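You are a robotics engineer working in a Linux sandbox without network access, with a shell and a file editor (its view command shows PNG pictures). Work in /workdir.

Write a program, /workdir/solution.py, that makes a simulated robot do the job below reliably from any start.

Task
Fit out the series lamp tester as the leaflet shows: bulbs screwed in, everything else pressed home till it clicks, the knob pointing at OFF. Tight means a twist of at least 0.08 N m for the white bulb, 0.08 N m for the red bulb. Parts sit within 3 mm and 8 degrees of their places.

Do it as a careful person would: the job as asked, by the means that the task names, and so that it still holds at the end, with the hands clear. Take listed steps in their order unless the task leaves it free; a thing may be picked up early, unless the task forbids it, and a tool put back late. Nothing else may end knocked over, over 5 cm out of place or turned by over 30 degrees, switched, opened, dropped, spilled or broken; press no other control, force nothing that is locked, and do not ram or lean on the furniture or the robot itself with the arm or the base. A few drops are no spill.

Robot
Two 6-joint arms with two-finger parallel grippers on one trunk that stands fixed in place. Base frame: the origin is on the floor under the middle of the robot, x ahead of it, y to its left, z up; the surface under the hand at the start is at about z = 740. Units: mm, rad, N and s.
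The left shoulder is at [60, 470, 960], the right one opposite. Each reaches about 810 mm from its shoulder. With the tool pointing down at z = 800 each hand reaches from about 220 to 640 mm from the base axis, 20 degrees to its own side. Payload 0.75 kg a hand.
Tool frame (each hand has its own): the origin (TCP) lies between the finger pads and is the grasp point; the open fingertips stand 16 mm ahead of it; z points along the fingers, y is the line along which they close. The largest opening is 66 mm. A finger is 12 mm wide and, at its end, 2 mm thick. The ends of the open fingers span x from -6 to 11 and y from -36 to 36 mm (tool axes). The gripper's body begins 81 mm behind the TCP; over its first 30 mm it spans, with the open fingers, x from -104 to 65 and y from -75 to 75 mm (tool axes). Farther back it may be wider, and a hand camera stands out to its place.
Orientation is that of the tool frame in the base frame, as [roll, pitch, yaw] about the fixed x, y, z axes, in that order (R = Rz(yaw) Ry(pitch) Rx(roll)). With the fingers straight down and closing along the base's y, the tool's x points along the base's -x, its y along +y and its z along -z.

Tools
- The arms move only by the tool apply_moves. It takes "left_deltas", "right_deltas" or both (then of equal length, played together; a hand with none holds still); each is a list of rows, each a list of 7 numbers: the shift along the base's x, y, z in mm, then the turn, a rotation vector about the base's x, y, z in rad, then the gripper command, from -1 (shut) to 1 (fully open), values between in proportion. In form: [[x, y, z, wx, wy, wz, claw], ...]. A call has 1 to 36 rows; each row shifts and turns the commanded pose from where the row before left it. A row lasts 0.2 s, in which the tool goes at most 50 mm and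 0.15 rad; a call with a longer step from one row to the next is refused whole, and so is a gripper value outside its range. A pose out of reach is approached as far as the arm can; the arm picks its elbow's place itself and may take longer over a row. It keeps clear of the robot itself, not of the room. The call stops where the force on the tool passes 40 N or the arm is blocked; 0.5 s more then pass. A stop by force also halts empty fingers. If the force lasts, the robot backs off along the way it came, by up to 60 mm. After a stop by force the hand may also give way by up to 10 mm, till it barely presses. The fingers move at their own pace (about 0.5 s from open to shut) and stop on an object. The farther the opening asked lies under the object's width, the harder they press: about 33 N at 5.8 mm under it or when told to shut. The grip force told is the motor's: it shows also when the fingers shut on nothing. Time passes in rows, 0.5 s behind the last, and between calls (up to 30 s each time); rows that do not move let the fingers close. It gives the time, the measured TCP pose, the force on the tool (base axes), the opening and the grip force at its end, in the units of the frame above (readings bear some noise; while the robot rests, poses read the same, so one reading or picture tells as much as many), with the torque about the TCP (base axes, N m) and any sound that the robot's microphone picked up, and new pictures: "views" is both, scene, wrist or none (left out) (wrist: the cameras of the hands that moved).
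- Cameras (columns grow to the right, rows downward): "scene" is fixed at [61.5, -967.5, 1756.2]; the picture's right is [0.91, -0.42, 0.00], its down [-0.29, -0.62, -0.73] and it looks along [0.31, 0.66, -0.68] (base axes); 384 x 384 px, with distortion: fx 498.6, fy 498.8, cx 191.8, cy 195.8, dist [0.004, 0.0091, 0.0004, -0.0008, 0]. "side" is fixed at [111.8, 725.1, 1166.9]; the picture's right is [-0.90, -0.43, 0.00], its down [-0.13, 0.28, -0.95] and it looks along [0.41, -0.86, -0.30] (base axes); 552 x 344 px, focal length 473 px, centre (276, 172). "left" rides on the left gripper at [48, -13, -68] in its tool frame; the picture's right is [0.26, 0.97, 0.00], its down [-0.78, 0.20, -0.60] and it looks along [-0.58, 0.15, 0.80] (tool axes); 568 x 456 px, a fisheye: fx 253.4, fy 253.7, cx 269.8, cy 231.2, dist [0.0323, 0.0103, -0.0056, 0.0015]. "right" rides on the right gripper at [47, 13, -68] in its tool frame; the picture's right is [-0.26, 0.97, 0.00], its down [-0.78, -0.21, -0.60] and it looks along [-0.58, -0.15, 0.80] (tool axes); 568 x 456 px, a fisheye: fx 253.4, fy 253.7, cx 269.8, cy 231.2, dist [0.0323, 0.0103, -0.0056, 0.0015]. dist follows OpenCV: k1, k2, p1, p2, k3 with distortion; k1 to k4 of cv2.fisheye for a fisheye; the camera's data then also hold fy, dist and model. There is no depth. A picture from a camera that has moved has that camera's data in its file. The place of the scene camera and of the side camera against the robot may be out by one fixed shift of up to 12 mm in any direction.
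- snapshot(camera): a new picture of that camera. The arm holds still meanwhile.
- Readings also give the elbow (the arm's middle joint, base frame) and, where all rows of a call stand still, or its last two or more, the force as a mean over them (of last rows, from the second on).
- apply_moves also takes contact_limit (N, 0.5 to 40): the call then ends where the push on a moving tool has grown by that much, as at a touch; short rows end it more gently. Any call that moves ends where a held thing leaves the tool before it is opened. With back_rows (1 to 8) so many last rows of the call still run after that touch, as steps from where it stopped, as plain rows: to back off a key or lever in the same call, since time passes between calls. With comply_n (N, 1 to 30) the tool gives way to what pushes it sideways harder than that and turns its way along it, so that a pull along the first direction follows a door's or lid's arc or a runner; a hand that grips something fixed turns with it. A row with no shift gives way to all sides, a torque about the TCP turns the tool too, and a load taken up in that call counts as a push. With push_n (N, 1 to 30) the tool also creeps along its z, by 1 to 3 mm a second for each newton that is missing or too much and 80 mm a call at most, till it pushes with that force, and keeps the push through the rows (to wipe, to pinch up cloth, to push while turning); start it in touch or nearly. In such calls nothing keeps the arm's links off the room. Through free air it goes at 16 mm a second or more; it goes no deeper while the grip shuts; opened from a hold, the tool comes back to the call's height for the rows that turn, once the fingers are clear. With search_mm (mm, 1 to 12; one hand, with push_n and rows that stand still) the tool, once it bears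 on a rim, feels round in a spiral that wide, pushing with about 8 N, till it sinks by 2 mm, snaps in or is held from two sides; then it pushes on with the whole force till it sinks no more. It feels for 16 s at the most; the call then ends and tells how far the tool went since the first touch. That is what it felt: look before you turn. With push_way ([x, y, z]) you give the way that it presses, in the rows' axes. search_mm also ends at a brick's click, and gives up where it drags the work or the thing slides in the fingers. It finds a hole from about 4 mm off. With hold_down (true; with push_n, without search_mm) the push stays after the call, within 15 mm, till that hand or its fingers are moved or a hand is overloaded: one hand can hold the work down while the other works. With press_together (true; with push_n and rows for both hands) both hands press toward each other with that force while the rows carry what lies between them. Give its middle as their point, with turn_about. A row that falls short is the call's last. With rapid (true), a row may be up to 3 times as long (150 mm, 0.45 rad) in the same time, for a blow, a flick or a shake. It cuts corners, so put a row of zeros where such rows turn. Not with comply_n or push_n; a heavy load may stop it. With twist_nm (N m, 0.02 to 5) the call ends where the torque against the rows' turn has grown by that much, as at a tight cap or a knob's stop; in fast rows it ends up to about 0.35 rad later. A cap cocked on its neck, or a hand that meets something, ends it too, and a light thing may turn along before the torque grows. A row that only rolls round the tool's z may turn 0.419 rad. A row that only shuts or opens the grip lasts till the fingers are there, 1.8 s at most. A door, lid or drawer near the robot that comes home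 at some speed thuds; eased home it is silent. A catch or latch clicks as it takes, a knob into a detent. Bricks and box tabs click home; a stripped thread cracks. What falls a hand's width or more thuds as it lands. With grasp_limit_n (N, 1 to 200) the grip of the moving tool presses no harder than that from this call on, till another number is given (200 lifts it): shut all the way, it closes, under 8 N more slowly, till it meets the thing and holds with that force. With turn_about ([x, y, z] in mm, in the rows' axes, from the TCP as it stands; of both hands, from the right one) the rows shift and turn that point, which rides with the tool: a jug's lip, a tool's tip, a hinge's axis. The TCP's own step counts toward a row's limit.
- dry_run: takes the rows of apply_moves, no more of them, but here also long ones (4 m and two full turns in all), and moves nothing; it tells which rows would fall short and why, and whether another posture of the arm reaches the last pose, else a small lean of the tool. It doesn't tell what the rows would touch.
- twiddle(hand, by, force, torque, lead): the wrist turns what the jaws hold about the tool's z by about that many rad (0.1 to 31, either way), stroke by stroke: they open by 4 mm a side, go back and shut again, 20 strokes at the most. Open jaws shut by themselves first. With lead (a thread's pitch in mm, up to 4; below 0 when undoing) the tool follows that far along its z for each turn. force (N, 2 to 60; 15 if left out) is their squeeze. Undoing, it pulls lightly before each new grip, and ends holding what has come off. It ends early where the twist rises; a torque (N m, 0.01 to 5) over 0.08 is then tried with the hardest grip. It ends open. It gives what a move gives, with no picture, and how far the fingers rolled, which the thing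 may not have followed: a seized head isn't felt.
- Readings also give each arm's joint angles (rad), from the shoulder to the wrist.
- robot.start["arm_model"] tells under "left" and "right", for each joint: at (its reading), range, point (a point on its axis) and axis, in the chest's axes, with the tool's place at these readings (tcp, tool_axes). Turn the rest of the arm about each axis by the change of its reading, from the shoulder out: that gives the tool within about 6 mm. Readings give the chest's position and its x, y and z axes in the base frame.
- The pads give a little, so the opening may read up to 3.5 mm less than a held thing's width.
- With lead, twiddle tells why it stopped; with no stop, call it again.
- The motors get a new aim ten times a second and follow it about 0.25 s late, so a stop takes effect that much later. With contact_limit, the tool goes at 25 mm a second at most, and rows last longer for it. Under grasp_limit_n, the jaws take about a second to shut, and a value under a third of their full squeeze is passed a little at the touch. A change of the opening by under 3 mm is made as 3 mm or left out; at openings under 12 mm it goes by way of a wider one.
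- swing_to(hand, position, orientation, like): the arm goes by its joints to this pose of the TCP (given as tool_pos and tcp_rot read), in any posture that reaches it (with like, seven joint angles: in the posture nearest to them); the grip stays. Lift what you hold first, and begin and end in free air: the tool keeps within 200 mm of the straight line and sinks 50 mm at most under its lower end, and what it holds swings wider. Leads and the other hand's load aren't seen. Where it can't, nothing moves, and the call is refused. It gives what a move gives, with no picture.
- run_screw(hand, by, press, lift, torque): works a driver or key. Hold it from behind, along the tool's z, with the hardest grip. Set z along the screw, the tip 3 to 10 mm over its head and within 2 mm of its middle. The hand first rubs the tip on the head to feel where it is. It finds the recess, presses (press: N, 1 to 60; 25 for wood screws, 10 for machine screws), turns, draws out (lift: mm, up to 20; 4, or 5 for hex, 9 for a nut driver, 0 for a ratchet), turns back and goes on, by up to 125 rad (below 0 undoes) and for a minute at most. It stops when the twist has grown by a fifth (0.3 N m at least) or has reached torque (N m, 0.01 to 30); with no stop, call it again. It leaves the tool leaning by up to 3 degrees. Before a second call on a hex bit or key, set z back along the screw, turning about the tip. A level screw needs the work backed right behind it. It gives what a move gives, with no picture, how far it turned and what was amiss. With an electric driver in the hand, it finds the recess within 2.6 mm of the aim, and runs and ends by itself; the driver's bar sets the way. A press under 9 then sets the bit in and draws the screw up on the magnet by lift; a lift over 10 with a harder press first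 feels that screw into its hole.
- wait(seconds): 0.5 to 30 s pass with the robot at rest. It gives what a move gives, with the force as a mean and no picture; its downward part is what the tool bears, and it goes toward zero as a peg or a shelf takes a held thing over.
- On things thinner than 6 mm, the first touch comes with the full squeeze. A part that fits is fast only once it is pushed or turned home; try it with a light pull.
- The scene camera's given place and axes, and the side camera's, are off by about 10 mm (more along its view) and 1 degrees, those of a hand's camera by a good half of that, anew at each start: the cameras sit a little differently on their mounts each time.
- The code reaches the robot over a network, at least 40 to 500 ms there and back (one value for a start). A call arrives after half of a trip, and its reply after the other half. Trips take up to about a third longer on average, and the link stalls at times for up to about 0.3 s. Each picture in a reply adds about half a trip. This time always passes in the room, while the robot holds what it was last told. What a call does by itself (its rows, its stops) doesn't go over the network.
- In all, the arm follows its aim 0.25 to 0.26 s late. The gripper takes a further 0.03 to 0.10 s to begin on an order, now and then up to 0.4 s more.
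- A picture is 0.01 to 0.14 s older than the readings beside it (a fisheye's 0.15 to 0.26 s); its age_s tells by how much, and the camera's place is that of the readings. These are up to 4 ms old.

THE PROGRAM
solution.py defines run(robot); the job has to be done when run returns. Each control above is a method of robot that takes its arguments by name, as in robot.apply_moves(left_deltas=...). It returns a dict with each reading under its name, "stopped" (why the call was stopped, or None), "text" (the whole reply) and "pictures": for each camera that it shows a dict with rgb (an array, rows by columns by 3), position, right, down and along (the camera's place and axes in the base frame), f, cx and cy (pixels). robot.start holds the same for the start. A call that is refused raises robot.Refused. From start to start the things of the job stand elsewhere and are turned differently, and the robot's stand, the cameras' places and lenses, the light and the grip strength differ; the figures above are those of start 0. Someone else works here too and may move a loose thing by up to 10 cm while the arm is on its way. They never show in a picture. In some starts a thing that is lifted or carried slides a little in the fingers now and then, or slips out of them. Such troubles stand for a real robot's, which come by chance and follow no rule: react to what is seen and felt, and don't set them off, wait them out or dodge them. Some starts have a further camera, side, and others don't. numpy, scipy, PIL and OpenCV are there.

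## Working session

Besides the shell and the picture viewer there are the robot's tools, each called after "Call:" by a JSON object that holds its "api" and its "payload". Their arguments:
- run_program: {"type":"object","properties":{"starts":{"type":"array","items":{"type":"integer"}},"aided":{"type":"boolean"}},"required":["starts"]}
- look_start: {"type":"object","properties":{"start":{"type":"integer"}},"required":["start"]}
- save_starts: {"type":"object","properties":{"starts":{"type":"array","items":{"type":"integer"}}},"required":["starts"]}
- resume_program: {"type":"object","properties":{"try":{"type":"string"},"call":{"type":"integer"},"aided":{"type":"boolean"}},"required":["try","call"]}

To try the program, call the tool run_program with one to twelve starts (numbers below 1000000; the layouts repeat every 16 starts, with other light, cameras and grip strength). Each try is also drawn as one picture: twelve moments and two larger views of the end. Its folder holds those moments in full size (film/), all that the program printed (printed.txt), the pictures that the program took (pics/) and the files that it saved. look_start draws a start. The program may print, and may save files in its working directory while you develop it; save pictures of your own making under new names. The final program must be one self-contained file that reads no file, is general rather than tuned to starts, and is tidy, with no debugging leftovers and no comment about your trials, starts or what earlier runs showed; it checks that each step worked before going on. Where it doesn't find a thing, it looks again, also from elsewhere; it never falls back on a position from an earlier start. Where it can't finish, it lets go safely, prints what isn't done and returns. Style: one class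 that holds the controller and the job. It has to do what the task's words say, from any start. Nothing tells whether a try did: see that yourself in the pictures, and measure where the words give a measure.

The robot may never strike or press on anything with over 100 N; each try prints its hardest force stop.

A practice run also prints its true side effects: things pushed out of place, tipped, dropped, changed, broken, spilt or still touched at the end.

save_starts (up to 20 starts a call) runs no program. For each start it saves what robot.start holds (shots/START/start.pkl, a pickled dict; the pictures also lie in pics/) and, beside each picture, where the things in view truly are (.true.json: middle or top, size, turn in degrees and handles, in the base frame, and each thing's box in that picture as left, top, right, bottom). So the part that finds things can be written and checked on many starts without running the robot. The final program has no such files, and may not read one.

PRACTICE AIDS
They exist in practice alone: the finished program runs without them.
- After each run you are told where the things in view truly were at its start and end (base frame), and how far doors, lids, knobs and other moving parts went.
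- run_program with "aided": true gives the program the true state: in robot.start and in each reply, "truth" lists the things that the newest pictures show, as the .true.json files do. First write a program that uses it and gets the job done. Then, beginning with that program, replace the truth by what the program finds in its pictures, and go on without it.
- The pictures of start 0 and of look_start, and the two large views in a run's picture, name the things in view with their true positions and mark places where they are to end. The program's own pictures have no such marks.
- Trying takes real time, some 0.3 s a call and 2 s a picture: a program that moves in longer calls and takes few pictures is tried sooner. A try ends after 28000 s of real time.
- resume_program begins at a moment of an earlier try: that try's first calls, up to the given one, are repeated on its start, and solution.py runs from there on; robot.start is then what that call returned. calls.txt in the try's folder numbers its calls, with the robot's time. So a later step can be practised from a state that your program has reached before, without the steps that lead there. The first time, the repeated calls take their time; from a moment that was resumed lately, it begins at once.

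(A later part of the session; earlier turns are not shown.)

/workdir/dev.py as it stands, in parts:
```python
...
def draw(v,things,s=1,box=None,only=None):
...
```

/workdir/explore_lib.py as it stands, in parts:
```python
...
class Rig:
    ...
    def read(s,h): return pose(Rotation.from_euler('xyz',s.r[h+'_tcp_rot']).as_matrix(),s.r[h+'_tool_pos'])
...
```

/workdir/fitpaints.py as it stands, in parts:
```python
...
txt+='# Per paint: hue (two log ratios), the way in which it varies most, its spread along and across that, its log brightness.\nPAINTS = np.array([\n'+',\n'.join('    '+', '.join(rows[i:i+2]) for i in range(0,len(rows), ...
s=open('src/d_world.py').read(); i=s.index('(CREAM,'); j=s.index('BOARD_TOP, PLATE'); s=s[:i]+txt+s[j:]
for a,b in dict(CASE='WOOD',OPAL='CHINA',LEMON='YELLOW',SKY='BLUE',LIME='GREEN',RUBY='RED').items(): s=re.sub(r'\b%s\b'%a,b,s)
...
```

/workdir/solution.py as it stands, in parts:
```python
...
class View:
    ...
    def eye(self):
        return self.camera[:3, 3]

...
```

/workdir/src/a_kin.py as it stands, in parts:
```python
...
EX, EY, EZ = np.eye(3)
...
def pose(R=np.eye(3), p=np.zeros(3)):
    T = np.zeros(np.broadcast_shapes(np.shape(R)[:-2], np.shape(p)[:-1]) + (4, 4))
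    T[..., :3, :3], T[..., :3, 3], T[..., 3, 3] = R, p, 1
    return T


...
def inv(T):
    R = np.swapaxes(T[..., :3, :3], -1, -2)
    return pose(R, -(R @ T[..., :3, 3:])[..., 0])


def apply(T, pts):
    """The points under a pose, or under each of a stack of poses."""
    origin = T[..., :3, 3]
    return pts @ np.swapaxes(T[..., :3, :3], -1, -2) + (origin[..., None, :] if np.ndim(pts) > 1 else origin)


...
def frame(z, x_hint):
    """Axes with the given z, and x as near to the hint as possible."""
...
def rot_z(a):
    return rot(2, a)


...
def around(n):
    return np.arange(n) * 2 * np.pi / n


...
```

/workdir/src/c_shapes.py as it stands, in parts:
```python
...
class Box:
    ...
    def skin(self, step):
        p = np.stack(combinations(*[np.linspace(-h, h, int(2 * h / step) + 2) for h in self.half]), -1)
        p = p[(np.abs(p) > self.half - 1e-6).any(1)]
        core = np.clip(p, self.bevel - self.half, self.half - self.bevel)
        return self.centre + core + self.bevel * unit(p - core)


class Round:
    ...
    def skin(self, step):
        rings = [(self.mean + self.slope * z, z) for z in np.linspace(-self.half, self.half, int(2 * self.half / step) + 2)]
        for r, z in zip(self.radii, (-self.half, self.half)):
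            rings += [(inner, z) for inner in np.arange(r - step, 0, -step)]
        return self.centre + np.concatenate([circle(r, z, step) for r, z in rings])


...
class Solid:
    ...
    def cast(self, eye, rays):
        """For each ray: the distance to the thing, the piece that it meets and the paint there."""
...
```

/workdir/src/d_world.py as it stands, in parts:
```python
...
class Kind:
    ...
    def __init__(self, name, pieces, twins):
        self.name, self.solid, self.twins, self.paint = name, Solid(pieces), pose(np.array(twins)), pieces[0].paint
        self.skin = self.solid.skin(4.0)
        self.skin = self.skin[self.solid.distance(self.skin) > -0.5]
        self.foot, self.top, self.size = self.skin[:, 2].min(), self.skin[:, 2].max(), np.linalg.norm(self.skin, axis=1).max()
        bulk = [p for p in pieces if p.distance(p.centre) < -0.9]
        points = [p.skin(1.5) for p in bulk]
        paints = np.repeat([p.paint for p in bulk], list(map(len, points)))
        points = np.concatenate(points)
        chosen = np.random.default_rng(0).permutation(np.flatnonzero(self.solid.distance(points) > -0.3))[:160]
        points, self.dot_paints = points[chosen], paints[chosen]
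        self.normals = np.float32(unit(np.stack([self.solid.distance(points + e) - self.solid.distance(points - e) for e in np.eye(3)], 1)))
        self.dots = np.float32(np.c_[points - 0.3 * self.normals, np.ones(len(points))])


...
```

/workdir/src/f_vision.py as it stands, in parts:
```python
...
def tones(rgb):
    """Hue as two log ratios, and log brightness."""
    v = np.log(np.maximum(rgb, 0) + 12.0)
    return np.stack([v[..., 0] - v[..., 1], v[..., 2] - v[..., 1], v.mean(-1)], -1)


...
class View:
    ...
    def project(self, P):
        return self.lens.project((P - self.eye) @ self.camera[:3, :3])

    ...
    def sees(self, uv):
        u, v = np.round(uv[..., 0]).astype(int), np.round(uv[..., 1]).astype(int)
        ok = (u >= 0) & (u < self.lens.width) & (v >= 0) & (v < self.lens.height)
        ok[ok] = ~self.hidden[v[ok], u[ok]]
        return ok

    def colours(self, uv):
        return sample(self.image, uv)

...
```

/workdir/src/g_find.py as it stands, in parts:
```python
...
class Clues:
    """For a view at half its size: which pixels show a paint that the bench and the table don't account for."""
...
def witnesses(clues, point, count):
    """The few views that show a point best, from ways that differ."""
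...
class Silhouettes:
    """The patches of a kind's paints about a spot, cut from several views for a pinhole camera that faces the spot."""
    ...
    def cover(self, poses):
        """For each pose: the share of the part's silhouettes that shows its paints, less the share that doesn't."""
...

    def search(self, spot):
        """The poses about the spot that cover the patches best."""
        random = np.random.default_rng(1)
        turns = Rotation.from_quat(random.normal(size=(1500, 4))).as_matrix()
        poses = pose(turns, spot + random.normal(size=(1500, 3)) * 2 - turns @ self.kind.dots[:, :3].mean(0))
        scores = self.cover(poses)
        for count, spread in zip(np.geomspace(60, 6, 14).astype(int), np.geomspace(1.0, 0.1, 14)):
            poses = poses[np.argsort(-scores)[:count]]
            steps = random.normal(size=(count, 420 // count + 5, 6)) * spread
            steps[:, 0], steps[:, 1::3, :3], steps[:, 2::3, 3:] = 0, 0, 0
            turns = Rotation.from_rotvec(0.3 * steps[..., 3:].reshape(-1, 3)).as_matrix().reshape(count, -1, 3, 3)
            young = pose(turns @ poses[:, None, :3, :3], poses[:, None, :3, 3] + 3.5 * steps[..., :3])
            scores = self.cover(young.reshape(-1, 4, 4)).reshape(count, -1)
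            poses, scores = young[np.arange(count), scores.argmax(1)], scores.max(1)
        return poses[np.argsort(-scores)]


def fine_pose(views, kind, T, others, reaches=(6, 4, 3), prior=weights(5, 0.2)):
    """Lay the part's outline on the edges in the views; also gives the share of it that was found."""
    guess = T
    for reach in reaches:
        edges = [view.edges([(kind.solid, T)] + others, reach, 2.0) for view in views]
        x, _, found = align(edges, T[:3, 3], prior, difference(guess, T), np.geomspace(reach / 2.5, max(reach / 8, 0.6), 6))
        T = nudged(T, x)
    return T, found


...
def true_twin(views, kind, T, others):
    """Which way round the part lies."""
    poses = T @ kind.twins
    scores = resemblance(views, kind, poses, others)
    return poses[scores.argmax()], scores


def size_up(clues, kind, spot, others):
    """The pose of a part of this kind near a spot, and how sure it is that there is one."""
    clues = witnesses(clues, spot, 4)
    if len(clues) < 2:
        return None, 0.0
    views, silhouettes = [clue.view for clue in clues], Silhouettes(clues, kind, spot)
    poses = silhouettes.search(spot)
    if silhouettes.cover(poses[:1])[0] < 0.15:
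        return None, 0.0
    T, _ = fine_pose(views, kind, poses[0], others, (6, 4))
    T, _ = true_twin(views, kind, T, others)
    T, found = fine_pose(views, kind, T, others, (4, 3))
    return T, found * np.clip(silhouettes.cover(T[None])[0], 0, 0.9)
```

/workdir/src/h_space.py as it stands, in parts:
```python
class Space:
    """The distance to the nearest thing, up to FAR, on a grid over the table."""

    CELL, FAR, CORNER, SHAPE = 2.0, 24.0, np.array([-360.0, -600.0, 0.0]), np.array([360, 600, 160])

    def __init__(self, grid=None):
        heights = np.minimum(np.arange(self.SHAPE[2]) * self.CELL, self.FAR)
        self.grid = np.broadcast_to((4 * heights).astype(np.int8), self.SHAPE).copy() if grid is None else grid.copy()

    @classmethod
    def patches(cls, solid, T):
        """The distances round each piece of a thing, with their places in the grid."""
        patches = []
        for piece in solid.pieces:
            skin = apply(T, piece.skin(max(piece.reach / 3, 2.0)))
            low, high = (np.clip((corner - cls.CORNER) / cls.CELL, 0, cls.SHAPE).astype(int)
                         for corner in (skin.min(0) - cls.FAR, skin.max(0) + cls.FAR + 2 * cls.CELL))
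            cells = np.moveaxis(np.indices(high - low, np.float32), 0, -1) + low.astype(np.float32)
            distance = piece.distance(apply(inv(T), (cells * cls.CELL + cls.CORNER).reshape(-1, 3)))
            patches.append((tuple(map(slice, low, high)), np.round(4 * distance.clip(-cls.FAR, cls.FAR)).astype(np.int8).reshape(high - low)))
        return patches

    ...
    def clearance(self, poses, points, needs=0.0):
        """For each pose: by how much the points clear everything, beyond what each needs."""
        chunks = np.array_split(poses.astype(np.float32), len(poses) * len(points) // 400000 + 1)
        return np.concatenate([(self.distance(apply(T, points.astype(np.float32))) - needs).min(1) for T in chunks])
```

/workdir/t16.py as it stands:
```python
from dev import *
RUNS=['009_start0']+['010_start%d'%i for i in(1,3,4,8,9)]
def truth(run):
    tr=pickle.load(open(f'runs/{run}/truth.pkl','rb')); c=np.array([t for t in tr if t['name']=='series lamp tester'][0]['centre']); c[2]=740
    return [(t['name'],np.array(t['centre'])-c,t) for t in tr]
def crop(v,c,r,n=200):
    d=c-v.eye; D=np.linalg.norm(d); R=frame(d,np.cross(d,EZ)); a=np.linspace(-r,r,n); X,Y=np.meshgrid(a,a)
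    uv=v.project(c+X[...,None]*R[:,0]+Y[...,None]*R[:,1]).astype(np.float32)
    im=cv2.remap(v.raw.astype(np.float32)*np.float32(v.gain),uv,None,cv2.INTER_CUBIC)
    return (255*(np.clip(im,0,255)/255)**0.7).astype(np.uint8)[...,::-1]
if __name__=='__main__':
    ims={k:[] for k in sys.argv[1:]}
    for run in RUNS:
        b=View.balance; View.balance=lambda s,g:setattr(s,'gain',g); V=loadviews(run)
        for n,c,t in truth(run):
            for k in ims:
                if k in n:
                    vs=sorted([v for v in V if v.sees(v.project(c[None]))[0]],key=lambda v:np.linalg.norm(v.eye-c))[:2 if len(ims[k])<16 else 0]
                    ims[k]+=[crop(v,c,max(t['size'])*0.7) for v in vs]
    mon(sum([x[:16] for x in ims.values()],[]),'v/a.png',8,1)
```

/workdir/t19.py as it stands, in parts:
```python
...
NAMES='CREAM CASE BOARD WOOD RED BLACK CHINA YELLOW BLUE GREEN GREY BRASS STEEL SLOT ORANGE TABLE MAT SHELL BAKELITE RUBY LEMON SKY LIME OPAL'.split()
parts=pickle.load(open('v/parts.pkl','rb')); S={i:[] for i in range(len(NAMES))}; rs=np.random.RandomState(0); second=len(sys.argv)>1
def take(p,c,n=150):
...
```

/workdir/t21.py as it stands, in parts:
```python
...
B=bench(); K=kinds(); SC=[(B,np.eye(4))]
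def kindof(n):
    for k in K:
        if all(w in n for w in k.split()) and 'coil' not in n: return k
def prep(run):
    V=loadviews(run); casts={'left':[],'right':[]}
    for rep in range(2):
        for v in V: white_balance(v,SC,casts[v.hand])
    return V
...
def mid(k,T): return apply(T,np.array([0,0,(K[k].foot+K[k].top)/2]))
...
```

View /workdir/v/a.png

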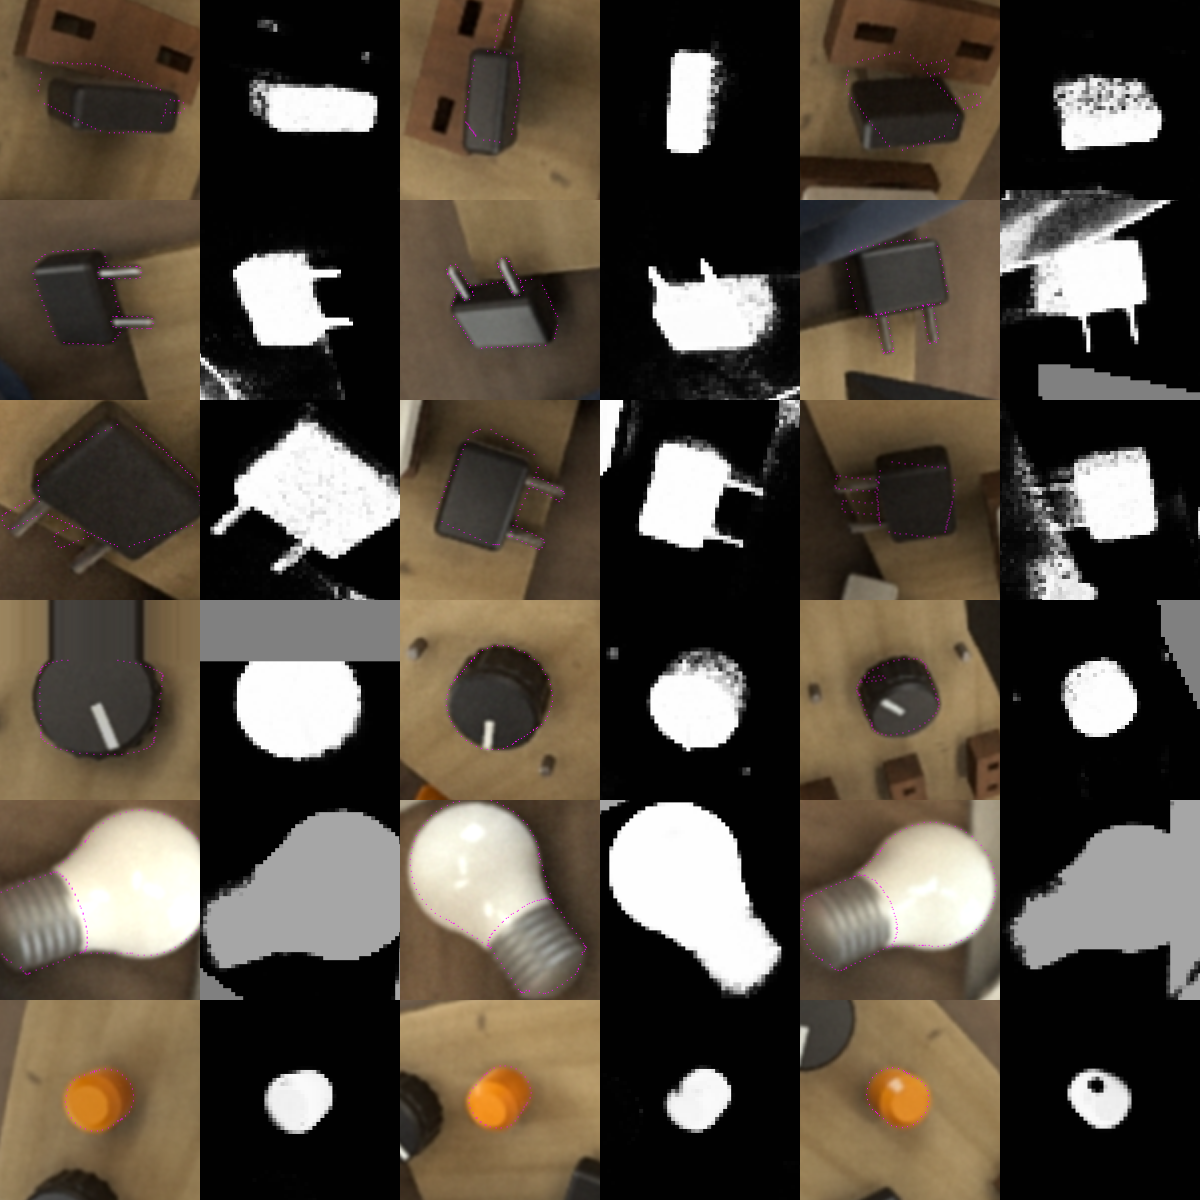

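```bash
cd /workdir; python3 t16.py knob lens
```

```text
(no output)
```

View /workdir/v/a.png

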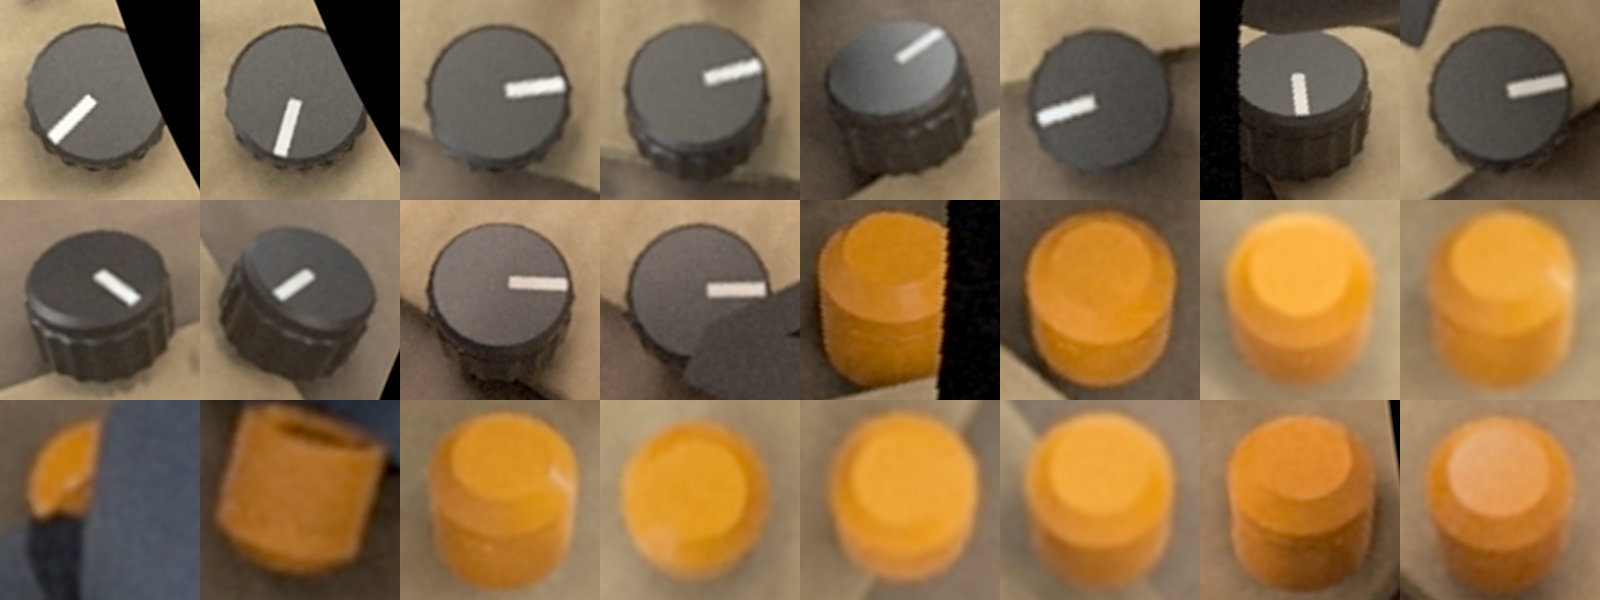

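```bash
cd /workdir; python3 - <<'E'
import json,glob,numpy as np
for s in range(16):
    seen=[]
    for f in glob.glob(f'shots/{s}/pics/*.true.json')+glob.glob(f'shots/{s}/*.true.json'):
        d=json.load(open(f)); d=d if isinstance(d,list) else d.get('things',d)
        for t in d:
            if 'centre' in t and not any(u['name']==t['name'] and np.linalg.norm(np.subtract(u['centre'],t['centre']))<5 for u in seen): seen.append(t)
    c=np.array([t for t in seen if t['name']=='series lamp tester'][0]['centre']); c[2]=740
    o=[]
    for w,a in (('lens','Le'),('knob','K'),('link','Li'),('fuse','F'),('green test','G'),('blue test','B'),('yellow test','Y'),('red bulb','R'),('white bulb','W')):
        for t in seen:
            if w in t['name']: p=np.array(t['centre'])-c; o.append('%s%d,%d,%d/%d'%(a,*p,t['tilt']))
    print(s,c[:2].astype(int),' '.join(o))
E
```

```text
0 [560 -65] Le-34,-373,8/0 K-59,-294,18/0 Li65,-245,28/0 Li-116,-366,13/113 Li38,-342,15/90 F110,-372,17/103 F70,-300,28/0 G-171,196,17/90 B-145,131,20/101 Y-84,251,22/90 R114,306,28/78 W30,284,29/78
1 [510  85] Le-90,-305,17/0 K-88,-349,18/0 Li-41,-272,15/90 Li7,-325,15/90 Li143,-242,6/90 F78,-360,20/90 F65,-266,20/90 G-1,353,26/89 B-182,268,15/90 Y-148,143,12/90 R219,379,20/78 W211,262,20/78
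2 [510 -65] Le16,-390,8/180 K-70,-373,14/21 Li96,-364,14/116 Li-152,-354,6/90 Li-140,-289,11/77 F141,-286,17/87 F32,-303,23/100 G-220,327,18/90 B-3,225,24/90 Y-182,152,12/90 R103,332,28/78 W171,219,19/78Traceback (most recent call last):
  File "<stdin>", line 8, in <module>
IndexError: list index out of range
```

```bash
cd /workdir; cat survey.py; python3 survey.py | cut -c1-330 | head -20
```

```text
import json,glob,pickle
for s in range(16):
    T={}
    d=pickle.load(open(f'shots/{s}/start.pkl','rb'))
    print('== start',s,list(d['pictures'])[3:], d['left_tool_pos'],d['right_tool_pos'])
    for f in glob.glob(f'shots/{s}/pics/*.true.json'):
        for t in json.load(open(f))['things']:
            if 'size' not in t: print('   ??',f,t); continue
            T[(t['name'],tuple(t['centre']))]=t
    o=[]
    for k in sorted(T):
        t=T[k]; n=t['name'].split(); o.append('%s %d,%d,%d y%d t%d'%(n[0][:5]+n[-1][:3],*t['centre'],t['yaw'],t['tilt']))
    print(' | '.join(o))
== start 0 ['side'] [335.7, 110.1, 1030.6] [312.5, -165.7, 1106.1]
blacklin 444,-431,753 y-1 t113 | blacklin 598,-407,755 y175 t90 | blacklin 625,-310,768 y12 t0 | bluecap 415,66,760 y128 t101 | chinacar 630,-365,768 y-90 t0 | chinacar 670,-437,757 y-90 t103 | greencap 389,131,757 y4 t90 | oranglen 526,-438,748 y96 t0 | redbul 674,241,768 y176 t78 | regulkno 501,-359,758 y-144 t0 | serietes 560
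== start 1 ['side'] [342.1, 240.3, 999.1] [337.2, -100.5, 974.2]
   ?? shots/1/pics/000_side.true.json {'name': 'blue work t-shirt', 'centre': [477.0, -412.0, 784.0], 'corners': [[388.0, -341.0, 743.0], [410.0, -557.0, 747.0], [585.0, -484.0, 750.0], [540.0, -337.0, 801.0]], 'top_z': 885.0, 'own_corners': [[383.0, -420.0, 743.0], [487.0, -394.0, 742.0], [396.0, -537.0, 752.0], [409.0, -353.0,
   ?? shots/1/pics/000_scene.true.json {'name': 'blue work t-shirt', 'centre': [477.0, -412.0, 784.0], 'corners': [[388.0, -341.0, 743.0], [410.0, -557.0, 747.0], [585.0, -484.0, 750.0], [540.0, -337.0, 801.0]], 'top_z': 885.0, 'own_corners': [[383.0, -420.0, 743.0], [487.0, -394.0, 742.0], [396.0, -537.0, 752.0], [409.0, -353.0
   ?? shots/1/pics/000_right.true.json {'name': 'blue work t-shirt', 'centre': [477.0, -412.0, 784.0], 'corners': [[388.0, -341.0, 743.0], [410.0, -557.0, 747.0], [585.0, -484.0, 750.0], [540.0, -337.0, 801.0]], 'top_z': 885.0, 'own_corners': [[383.0, -420.0, 743.0], [487.0, -394.0, 742.0], [396.0, -537.0, 752.0], [409.0, -353.0
   ?? shots/1/pics/000_left.true.json {'name': 'blue work t-shirt', 'centre': [477.0, -412.0, 784.0], 'corners': [[388.0, -341.0, 743.0], [410.0, -557.0, 747.0], [585.0, -484.0, 750.0], [540.0, -337.0, 801.0]], 'top_z': 885.0, 'own_corners': [[383.0, -420.0, 743.0], [487.0, -394.0, 742.0], [396.0, -537.0, 752.0], [409.0, -353.0,
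blacklin 469,-187,755 y-25 t90 | blacklin 517,-240,755 y-160 t90 | blacklin 653,-157,746 y16 t90 | bluecap 328,353,755 y-57 t90 | chinacar 575,-181,760 y70 t90 | chinacar 588,-275,760 y-105 t90 | greencap 509,438,766 y57 t89 | oranglen 420,-220,757 y-90 t0 | redbul 729,464,760 y144 t78 | regulkno 422,-264,758 y-64 t0 | serietes 
== start 2 ['side'] [347.3, 61.9, 1030.4] [294.1, -196.7, 1097.3]
blacklin 358,-419,746 y105 t90 | blacklin 370,-354,751 y46 t77 | blacklin 606,-429,754 y1 t116 | bluecap 507,160,764 y-59 t90 | chinacar 542,-368,763 y-175 t100 | chinacar 651,-351,757 y0 t87 | greencap 290,262,758 y6 t90 | oranglen 526,-455,748 y-150 t180 | redbul 613,267,768 y-144 t78 | regulkno 440,-438,754 y-90 t21 | seriete
== start 3 ['side'] [361.3, 210.3, 1032.0] [359.8, -670.8, 965.1]
blacklin 387,-171,755 y-2 t90 | blacklin 581,-246,755 y87 t90 | blacklin 651,-207,751 y11 t90 | bluecap 319,233,755 y-86 t90 | brighcoi 465,-770,774 y0 t0 | brighcoi 535,-720,774 y0 t0 | chinacar 516,-213,760 y127 t90 | chinacar 664,-146,757 y18 t180 | darkcoi 465,-720,774 y0 t0 | darkcoi 465,-620,774 y0 t0 | greencap 535,416,76
== start 4 ['side'] [306.0, 178.9, 1094.0] [334.2, -111.8, 1045.7]
blacklin 433,-268,755 y141 t90 | blacklin 488,-344,751 y-98 t90 | blacklin 641,-272,768 y65 t0 | bluecap 492,298,764 y-100 t90 | chinacar 680,-227,760 y4 t90 | chinacar 711,-288,752 y16 t64 | greencap 417,385,762 y130 t102 | oranglen 475,-296,757 y-102 t0 | redbul 590,369,768 y165 t78 | regulkno 547,-315,758 y-109 t0 | serietes 
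== start 5 ['side'] [350.8, 31.4, 1013.1] [345.8, -234.0, 1006.4]
   ?? shots/5/pics/000_side.true.json {'name': 'blue work t-shirt', 'centre': [477.0, -562.0, 784.0], 'corners': [[388.0, -491.0, 743.0], [410.0, -707.0, 747.0], [585.0, -634.0, 750.0], [540.0, -487.0, 801.0]], 'top_z': 885.0, 'own_corners': [[383.0, -570.0, 743.0], [487.0, -544.0, 742.0], [396.0, -687.0, 752.0], [409.0, -503.0,
   ?? shots/5/pics/000_scene.true.json {'name': 'blue work t-shirt', 'centre': [477.0, -562.0, 784.0], 'corners': [[388.0, -491.0, 743.0], [410.0, -707.0, 747.0], [585.0, -634.0, 750.0], [540.0, -487.0, 801.0]], 'top_z': 885.0, 'own_corners': [[383.0, -570.0, 743.0], [487.0, -544.0, 742.0], [396.0, -687.0, 752.0], [409.0, -503.0
   ?? shots/5/pics/000_right.true.json {'name': 'blue work t-shirt', 'centre': [477.0, -562.0, 784.0], 'corners': [[388.0, -491.0, 743.0], [410.0, -707.0, 747.0], [585.0, -634.0, 750.0], [540.0, -487.0, 801.0]], 'top_z': 885.0, 'own_corners': [[383.0, -570.0, 743.0], [487.0, -544.0, 742.0], [396.0, -687.0, 752.0], [409.0, -503.0
   ?? shots/5/pics/000_left.true.json {'name': 'blue work t-shirt', 'centre': [477.0, -562.0, 784.0], 'corners': [[388.0, -491.0, 743.0], [410.0, -707.0, 747.0], [585.0, -634.0, 750.0], [540.0, -487.0, 801.0]], 'top_z': 885.0, 'own_corners': [[383.0, -570.0, 743.0], [487.0, -544.0, 742.0], [396.0, -687.0, 752.0], [409.0, -503.0,
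blacklin 377,-338,753 y-10 t93 | blacklin 472,-347,755 y0 t90 | blacklin 561,-325,755 y-106 t90 | bluecap 272,294,755 y-178 t90 | chinacar 395,-399,760 y-170 t90 | chinacar 602,-425,760 y-110 t90 | greencap 344,105,757 y-35 t90 | oranglen 446,-379,757 y147 t0 | redbul 546,232,769 y93 t78 | regulkno 450,-436,754 y148 t23 | seriet
```

```bash
cd /workdir; cat > survey.py <<'E'
import json,glob,numpy as np
def layout(s):
    seen=[]
    for f in glob.glob(f'/workdir/shots/{s}/pics/*.true.json'):
        for t in json.load(open(f))['things']:
            if 'centre' in t and not any(u['name']==t['name'] and np.linalg.norm(np.subtract(u['centre'],t['centre']))<5 for u in seen): seen.append(t)
    c=np.array([t for t in seen if t['name'] in('series lamp tester','tester job board')][0]['centre']); c[2]=740
    return c,seen
if __name__=='__main__':
  for s in range(16):
    try: c,seen=layout(s)
    except IndexError: print(s,'?'); continue
    o=[]
    for w,a in (('lens','Le'),('knob','K'),('link','Li'),('fuse','F'),('green test','G'),('blue test','B'),('yellow test','Y'),('red bulb','R'),('white bulb','W')):
        for t in seen:
            if w in t['name']: p=np.array(t['centre'])-c; o.append('%s%d,%d/%d'%(a,*p[:2],t['tilt']))
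    print(s,c[:2].astype(int),' '.join(o))
E
python3 survey.py | tail -13
```

```text
3 ?
4 [560  35] Le-85,-331/0 K-13,-350/0 Li81,-307/0 Li-72,-379/90 Li-127,-303/90 F120,-262/90 F151,-323/64 G-143,350/102 B-68,263/90 Y-194,206/90 R30,334/78 W35,267/78
5 [510 -65] Le-64,-314/0 K-60,-371/23 Li51,-260/90 Li-133,-273/93 Li-38,-282/90 F92,-360/90 F-115,-334/90 G-166,170/90 B-238,359/90 Y-166,232/90 R36,297/78 W75,225/0
6 [560 -15] Le-100,-272/0 K11,-264/0 Li-32,-259/90 Li155,-326/90 Li-100,-352/90 F145,-231/51 F36,-336/90 G-134,389/90 B-176,238/90 Y-199,144/90 R128,347/65 W71,263/77
7 [560 -15] Le136,-345/0 K-59,-303/0 Li-33,-265/90 Li-134,-297/99 Li-117,-350/90 F57,-347/90 F111,-256/90 G-19,218/90 B-154,152/90 Y-73,435/90 R41,328/78 W75,225/0
8 [560 -15] Le-124,-253/0 K-135,-324/25 Li-48,-346/90 Li151,-306/90 Li121,-365/119 F13,-246/90 F-67,-271/90 G-177,143/90 B-173,217/90 Y-115,247/90 R139,254/90 W49,275/79
9 [560 -15] Le65,-347/0 K-33,-351/0 Li-129,-246/90 Li-70,-294/90 Li-94,-377/86 F38,-264/90 F123,-293/90 G-219,74/90 B-269,221/90 Y-203,344/90 R75,305/0 W163,298/78
10 [510 -65] Le30,-281/0 K-25,-305/0 Li-148,-272/90 Li4,-226/5 Li-100,-225/0 F-49,-363/114 F68,-369/93 G-173,306/90 B-151,192/90 Y-42,239/90 R75,305/0 W180,205/78
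11 [560  85] Le78,-371/0 K23,-333/0 Li-107,-342/90 Li95,-331/90 Li-115,-267/90 F70,-225/0 F-87,-250/99 G-236,397/90 B-74,245/90 Y-192,363/90 R189,217/78 W14,247/78
12 [510 135] Le120,-313/0 K-25,-305/0 Li14,-255/90 Li125,-367/99 Li-121,-262/90 F-92,-371/104 F69,-343/90 G-233,267/90 B-159,287/90 Y-150,372/90 R11,317/78 W75,225/0
13 [510  85] Le-83,-332/0 K-33,-351/0 Li49,-262/90 Li24,-337/90 Li-25,-261/90 F137,-243/96 F-115,-261/90 G-109,327/90 B-79,252/90 Y-194,130/90 R105,276/78 W75,225/0
14 [510 135] Le-122,-336/0 K-10,-348/0 Li12,-277/90 Li-72,-314/90 Li-134,-280/100 F-75,-222/38 F123,-376/86 G-106,248/90 B-156,272/90 Y-187,142/90 R23,333/78 W57,262/78
15 [510 -65] Le75,-265/0 K-94,-284/0 Li-53,-366/95 Li-146,-236/81 Li-1,-263/90 F156,-231/180 F17,-349/90 G-178,307/90 B-143,207/78 Y-195,200/90 R34,286/78 W75,225/0
```

```bash
cd /workdir; python3 - <<'E'
s=open('src/h_space.py').read()
s=s.replace("np.array([-360.0, -600.0, 0.0]), np.array([360, 600, 160])","np.array([-340.0, -560.0, 0.0]), np.array([320, 560, 82])")
a=s.index("            cells = np.moveaxis"); b=s.index("        return patches")
s=s[:a]+'''            values = np.zeros(high - low, np.int8)
            cells = (np.indices((1, *values.shape[1:])).reshape(3, -1).T + low) * cls.CELL + cls.CORNER
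            for i, layer in enumerate(values):
                distance = piece.distance(apply(inv(T), cells + i * cls.CELL * EX))
                layer.flat = np.round(4 * distance.clip(-cls.FAR, cls.FAR))
            patches.append((tuple(map(slice, low, high)), values))
'''+s[b:]
s=s.replace("len(poses) * len(points) // 400000","len(poses) * len(points) // 100000")
open('src/h_space.py','w').write(s)
s=open('src/g_find.py').read()
a=s.index("    def search("); b=s.index("def fine_pose")
s=s[:a]+'''    def search(self, spot, space):
        """For each side that the part may have uppermost: the pose about the spot that covers the patches best."""
        random, sides = np.random.default_rng(1), len(self.kind.rests)
        turns = Rotation.from_rotvec(random.normal(size=(sides * 200, 3)) * 0.2).as_matrix().reshape(sides, 200, 3, 3)
        turns = turns @ rot_z(around(200)) @ self.kind.rests[:, None]
        poses = pose(turns, spot + random.normal(size=(sides, 200, 3)) * 2 - turns @ self.kind.dots[:, :3].mean(0))
        for count, spread in zip(np.geomspace(12, 1.1, 14).astype(int), np.geomspace(1.0, 0.1, 14)):
            flat = poses.reshape(-1, 4, 4)
            scores = (self.cover(flat) - unrest(self.kind, flat, space)).reshape(poses.shape[:-2])
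            if poses.ndim == 5:
                poses, scores = np.take_along_axis(poses, scores.argmax(2)[..., None, None, None], 2)[:, :, 0], scores.max(2)
            best = np.take_along_axis(poses, np.argsort(-scores, 1)[:, :count, None, None], 1)[:, :, None]
            steps = random.normal(size=(sides, count, 60 // count + 5, 6)) * spread
            steps[..., 0, :], steps[..., 1::3, :3], steps[..., 2::3, 3:] = 0, 0, 0
            turns = Rotation.from_rotvec(0.25 * steps[..., 3:].reshape(-1, 3)).as_matrix().reshape(sides, count, -1, 3, 3)
            poses = pose(turns @ best[..., :3, :3], best[..., :3, 3] + 3.5 * steps[..., :3])
        order = np.argsort(-scores.max(1))
        return best[order, 0, 0], scores.max(1)[order]


def unrest(kind, poses, space):
    """How unlikely these poses are for a part at rest: sunk into something, afloat or askew."""
    gap = space.clearance(poses, kind.dots[::2, :3])
    level = (poses[:, 2, :3] @ kind.rests[:, 2].T).max(1) if len(kind.rests) == 6 else np.maximum(
        np.abs(poses[:, 2, 2]), np.hypot(poses[:, 2, 0], poses[:, 2, 1]))
    return 0.04 * np.maximum(-gap - 1.5, 0) + 0.02 * np.clip(gap - 2.5, 0, 5) + 0.15 * np.arccos(np.minimum(level, 1))


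'''+s[b:]
a=s.index("def size_up(")
s=s[:a]+'''def size_up(clues, kind, spot, others, space):
    """The pose of a part of this kind near a spot, and how sure it is that there is one."""
    clues = witnesses(clues, spot, 4)
    if len(clues) < 2:
        return None, 0.0
    views, silhouettes = [clue.view for clue in clues], Silhouettes(clues, kind, spot)
    poses, scores = silhouettes.search(spot, space)
    best = None, 0.0
    for T in poses[scores > max(0.1, scores[0] - 0.15)][:4]:
        T, _ = fine_pose(views, kind, T, others, (5,))
        T, _ = true_twin(views, kind, T, others)
        T, found = fine_pose(views, kind, T, others, (4, 3))
        sure = found * min((silhouettes.cover(T[None]) - unrest(kind, T[None], space))[0], 0.9)
        best = max(best, (T, sure), key=lambda entry: entry[1])
    return best
'''
open('src/g_find.py','w').write(s)
s=open('src/d_world.py').read()
s=s.replace('''        self.skin = self.solid.skin(4.0)
''','''        self.round = not isinstance(pieces[0], Box)
        ups = np.r_[np.eye(3), -np.eye(3)][[0, 2, 5] if self.round else slice(None)]
        self.rests = np.array([frame(up, EX).T for up in ups])
        self.skin = self.solid.skin(4.0)
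''')
open('src/d_world.py','w').write(s)
s=open('src/g_find.py').read()
s=s.replace('''    level = (poses[:, 2, :3] @ kind.rests[:, 2].T).max(1) if len(kind.rests) == 6 else np.maximum(
        np.abs(poses[:, 2, 2]), np.hypot(poses[:, 2, 0], poses[:, 2, 1]))
''','''    x, y, z = np.abs(poses[:, 2, :3]).T
    level = np.maximum(z, np.hypot(x, y) if kind.round else np.maximum(x, y))
''')
open('src/g_find.py','w').write(s)
E
sed -i 's/^def kindof/SP=Space().add(Space.patches(B,np.eye(4)))\ndef kindof/' t21.py
cat > t23.py <<'E'
from t21 import *
out=[];ims=[];T0=time.time()
for run in RUNS:
    V=prep(run); tr=[(kindof(n),c,t) for n,c,t in truth(run) if kindof(n)]
    A=[Clues(v,B) for v in V]; o=[]
    for k,c,t in tr:
        T,f=size_up(A,K[k],c+[2,-2,1],SC,SP)
        if T is None: o.append(k+' none'); continue
        d=np.linalg.norm(mid(k,T)-c); e=np.degrees(np.arccos(T[2,2]))-t['tilt']; W=witnesses(A,c,4)
        ok=d<3 and abs(e)<6
        if ok: out.append((run,k,T,f,t,[V.index(w.view) for w in W]))
        else: ims+=[draw(w.view,[(K[k].solid,T)]+SC,2,(c,50),[0]) for w in W]
        o.append('%s%s %.2f'%(k[:3],'' if ok else ' (%.1f %d/%d)'%(d,e,t['tilt']),f))
    print(run[4:],' '.join(o))
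pickle.dump(out,open('v/parts.pkl','wb')); mon(ims,'v/a.png',8,1); print(time.time()-T0)
E
python3 t23.py
```

```text
start0 whi 0.22 red 0.24 fus 0.28 fus 0.37 yel 0.20 blu 0.48 gre 0.44 lin 0.11 lin 0.30 lin 0.22 kno 0.39 len 0.40
start1 whi 0.19 red 0.29 fus 0.54 fus 0.44 yel 0.45 blu 0.56 gre 0.30 lin 0.37 lin 0.30 lin 0.34 kno 0.38 len (3.1 179/0) 0.45
start3 whi (13.3 8/0) 0.03 red 0.37 fus 0.58 fus 0.52 yel 0.50 blu 0.51 gre 0.26 lin 0.35 lin 0.30 lin 0.29 kno (2.6 -13/21) 0.32 len (1.6 -134/139) 0.15
start4 whi 0.46 red 0.30 fus 0.51 fus 0.31 yel 0.52 blu 0.43 gre 0.49 lin (5.5 13/0) 0.04 lin 0.25 lin 0.30 kno (0.9 179/0) 0.37 len 0.54
start8 whi 0.35 red 0.30 fus 0.43 fus 0.50 yel 0.40 blu 0.43 gre 0.40 lin 0.34 lin 0.37 lin 0.24 kno (2.3 137/25) 0.35 len (3.2 178/0) 0.39
start9 whi 0.47 red (11.7 46/0) 0.04 fus 0.46 fus 0.52 yel 0.39 blu 0.47 gre 0.46 lin 0.26 lin 0.29 lin 0.24 kno (0.8 176/0) 0.38 len 0.54
22.10098910331726
```

View /workdir/v/a.png

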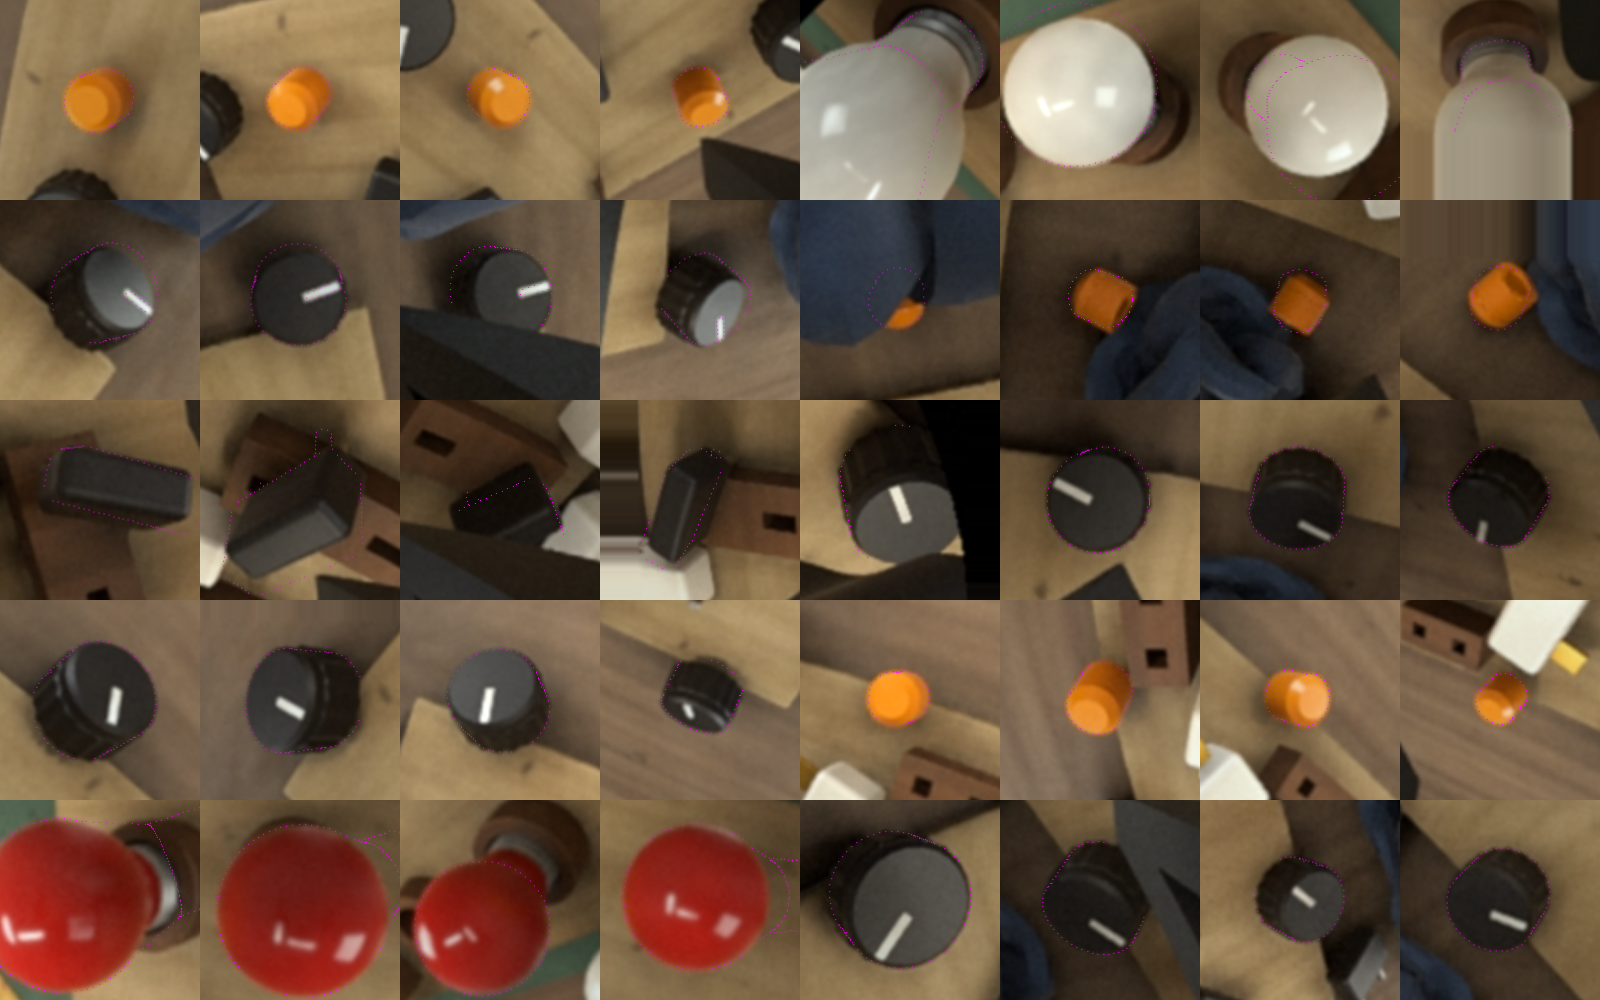

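```bash
cd /workdir; cat > t24.py <<'E'
from t21 import *
P=pickle.load(open('v/parts.pkl','rb')); S={'in':[],'out':[],'wood':[]}
for run in RUNS:
    V=prep(run); mine=[p for p in P if p[0]==run]
    for _,k,T,f,t,ix in mine:
        if k not in('link','knob') or f<.2: continue
        for i in ix:
            v=V[i]; u=np.round(v.project(T[:3,3])).astype(int); r=int(253*34/np.linalg.norm(v.eye-T[:3,3]))
            uv=np.stack(np.meshgrid(np.arange(-r,r),np.arange(-r,r)),-1)+u; f2=uv.reshape(-1,2).astype(float)
            d,th,pc,pa=v.cast([(K[k].solid,T)]+SC+[(K[p[1]].solid,p[2]) for p in mine if p[2] is not T],f2); ok=v.sees(f2); tone=tones(v.colours(f2))
            er=lambda m,n:cv2.erode(np.uint8(m.reshape(2*r,2*r)),np.ones((n,n),np.uint8)).ravel()>0
            S['in'].append(tone[er((th==0)&(pa==BAKELITE),5)&ok]); S['out'].append(tone[er((th<0)|(pa==BOARD),5)&ok][::3]); S['wood'].append(tone[er(pa==WOOD,5)&ok])
S={k:np.concatenate(v) for k,v in S.items()}; pickle.dump(S,open('v/shade.pkl','wb'))
for lo in np.arange(3.2,4.5,.15):
    o='%.2f'%lo
    for k,s in S.items():
        m=s[(s[:,2]>=lo)&(s[:,2]<lo+.15)]
        o+=' | %s %4.1f%%'%(k,100*len(m)/len(s))+(' r %s b %s'%(np.percentile(m[:,0],[10,50,90]),np.percentile(m[:,1],[10,50,90])) if len(m)>20 else '')
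    print(o)
E
python3 t24.py
```

```text
3.20 | in  1.4% r [0.09 0.15 0.19] b [-0.27 -0.17 -0.07] | out  0.2% r [-0.08  0.21  0.26] b [-0.37 -0.25  0.13] | wood  0.6% r [0.38 0.42 0.45] b [-0.48 -0.43 -0.39]
3.35 | in  3.4% r [0.08 0.14 0.19] b [-0.28 -0.19 -0.07] | out  0.5% r [-0.08  0.18  0.24] b [-0.36 -0.24  0.13] | wood  3.7% r [0.33 0.4  0.44] b [-0.53 -0.45 -0.39]
3.50 | in  8.1% r [0.06 0.11 0.17] b [-0.24 -0.14 -0.06] | out  0.9% r [-0.08  0.19  0.24] b [-0.35 -0.24  0.13] | wood  3.1% r [0.31 0.38 0.43] b [-0.5  -0.43 -0.35]
3.65 | in 13.2% r [0.05 0.08 0.14] b [-0.18 -0.1  -0.06] | out  1.6% r [-0.07  0.19  0.23] b [-0.33 -0.24  0.12] | wood  3.0% r [0.3  0.34 0.39] b [-0.45 -0.4  -0.32]
3.80 | in 18.8% r [0.04 0.07 0.1 ] b [-0.13 -0.08 -0.06] | out  3.2% r [-0.07  0.19  0.22] b [-0.32 -0.24  0.12] | wood  3.9% r [0.28 0.33 0.37] b [-0.46 -0.38 -0.29]
3.95 | in 13.6% r [0.03 0.05 0.08] b [-0.1  -0.07 -0.04] | out  5.0% r [-0.08  0.19  0.22] b [-0.33 -0.24  0.13] | wood  7.7% r [0.29 0.33 0.37] b [-0.46 -0.38 -0.31]
4.10 | in 13.8% r [0.02 0.04 0.06] b [-0.09 -0.07 -0.04] | out  6.7% r [0.14 0.18 0.21] b [-0.33 -0.24 -0.18] | wood  5.4% r [0.3  0.33 0.38] b [-0.46 -0.37 -0.32]
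4.25 | in 14.6% r [0.01 0.04 0.06] b [-0.09 -0.07 -0.04] | out  9.5% r [0.16 0.18 0.21] b [-0.35 -0.24 -0.2 ] | wood 31.5% r [0.29 0.32 0.34] b [-0.39 -0.35 -0.31]
4.40 | in  8.7% r [0.   0.04 0.05] b [-0.1  -0.08 -0.02] | out 12.2% r [0.15 0.18 0.2 ] b [-0.36 -0.25 -0.2 ] | wood 25.3% r [0.29 0.31 0.33] b [-0.36 -0.33 -0.29]
```

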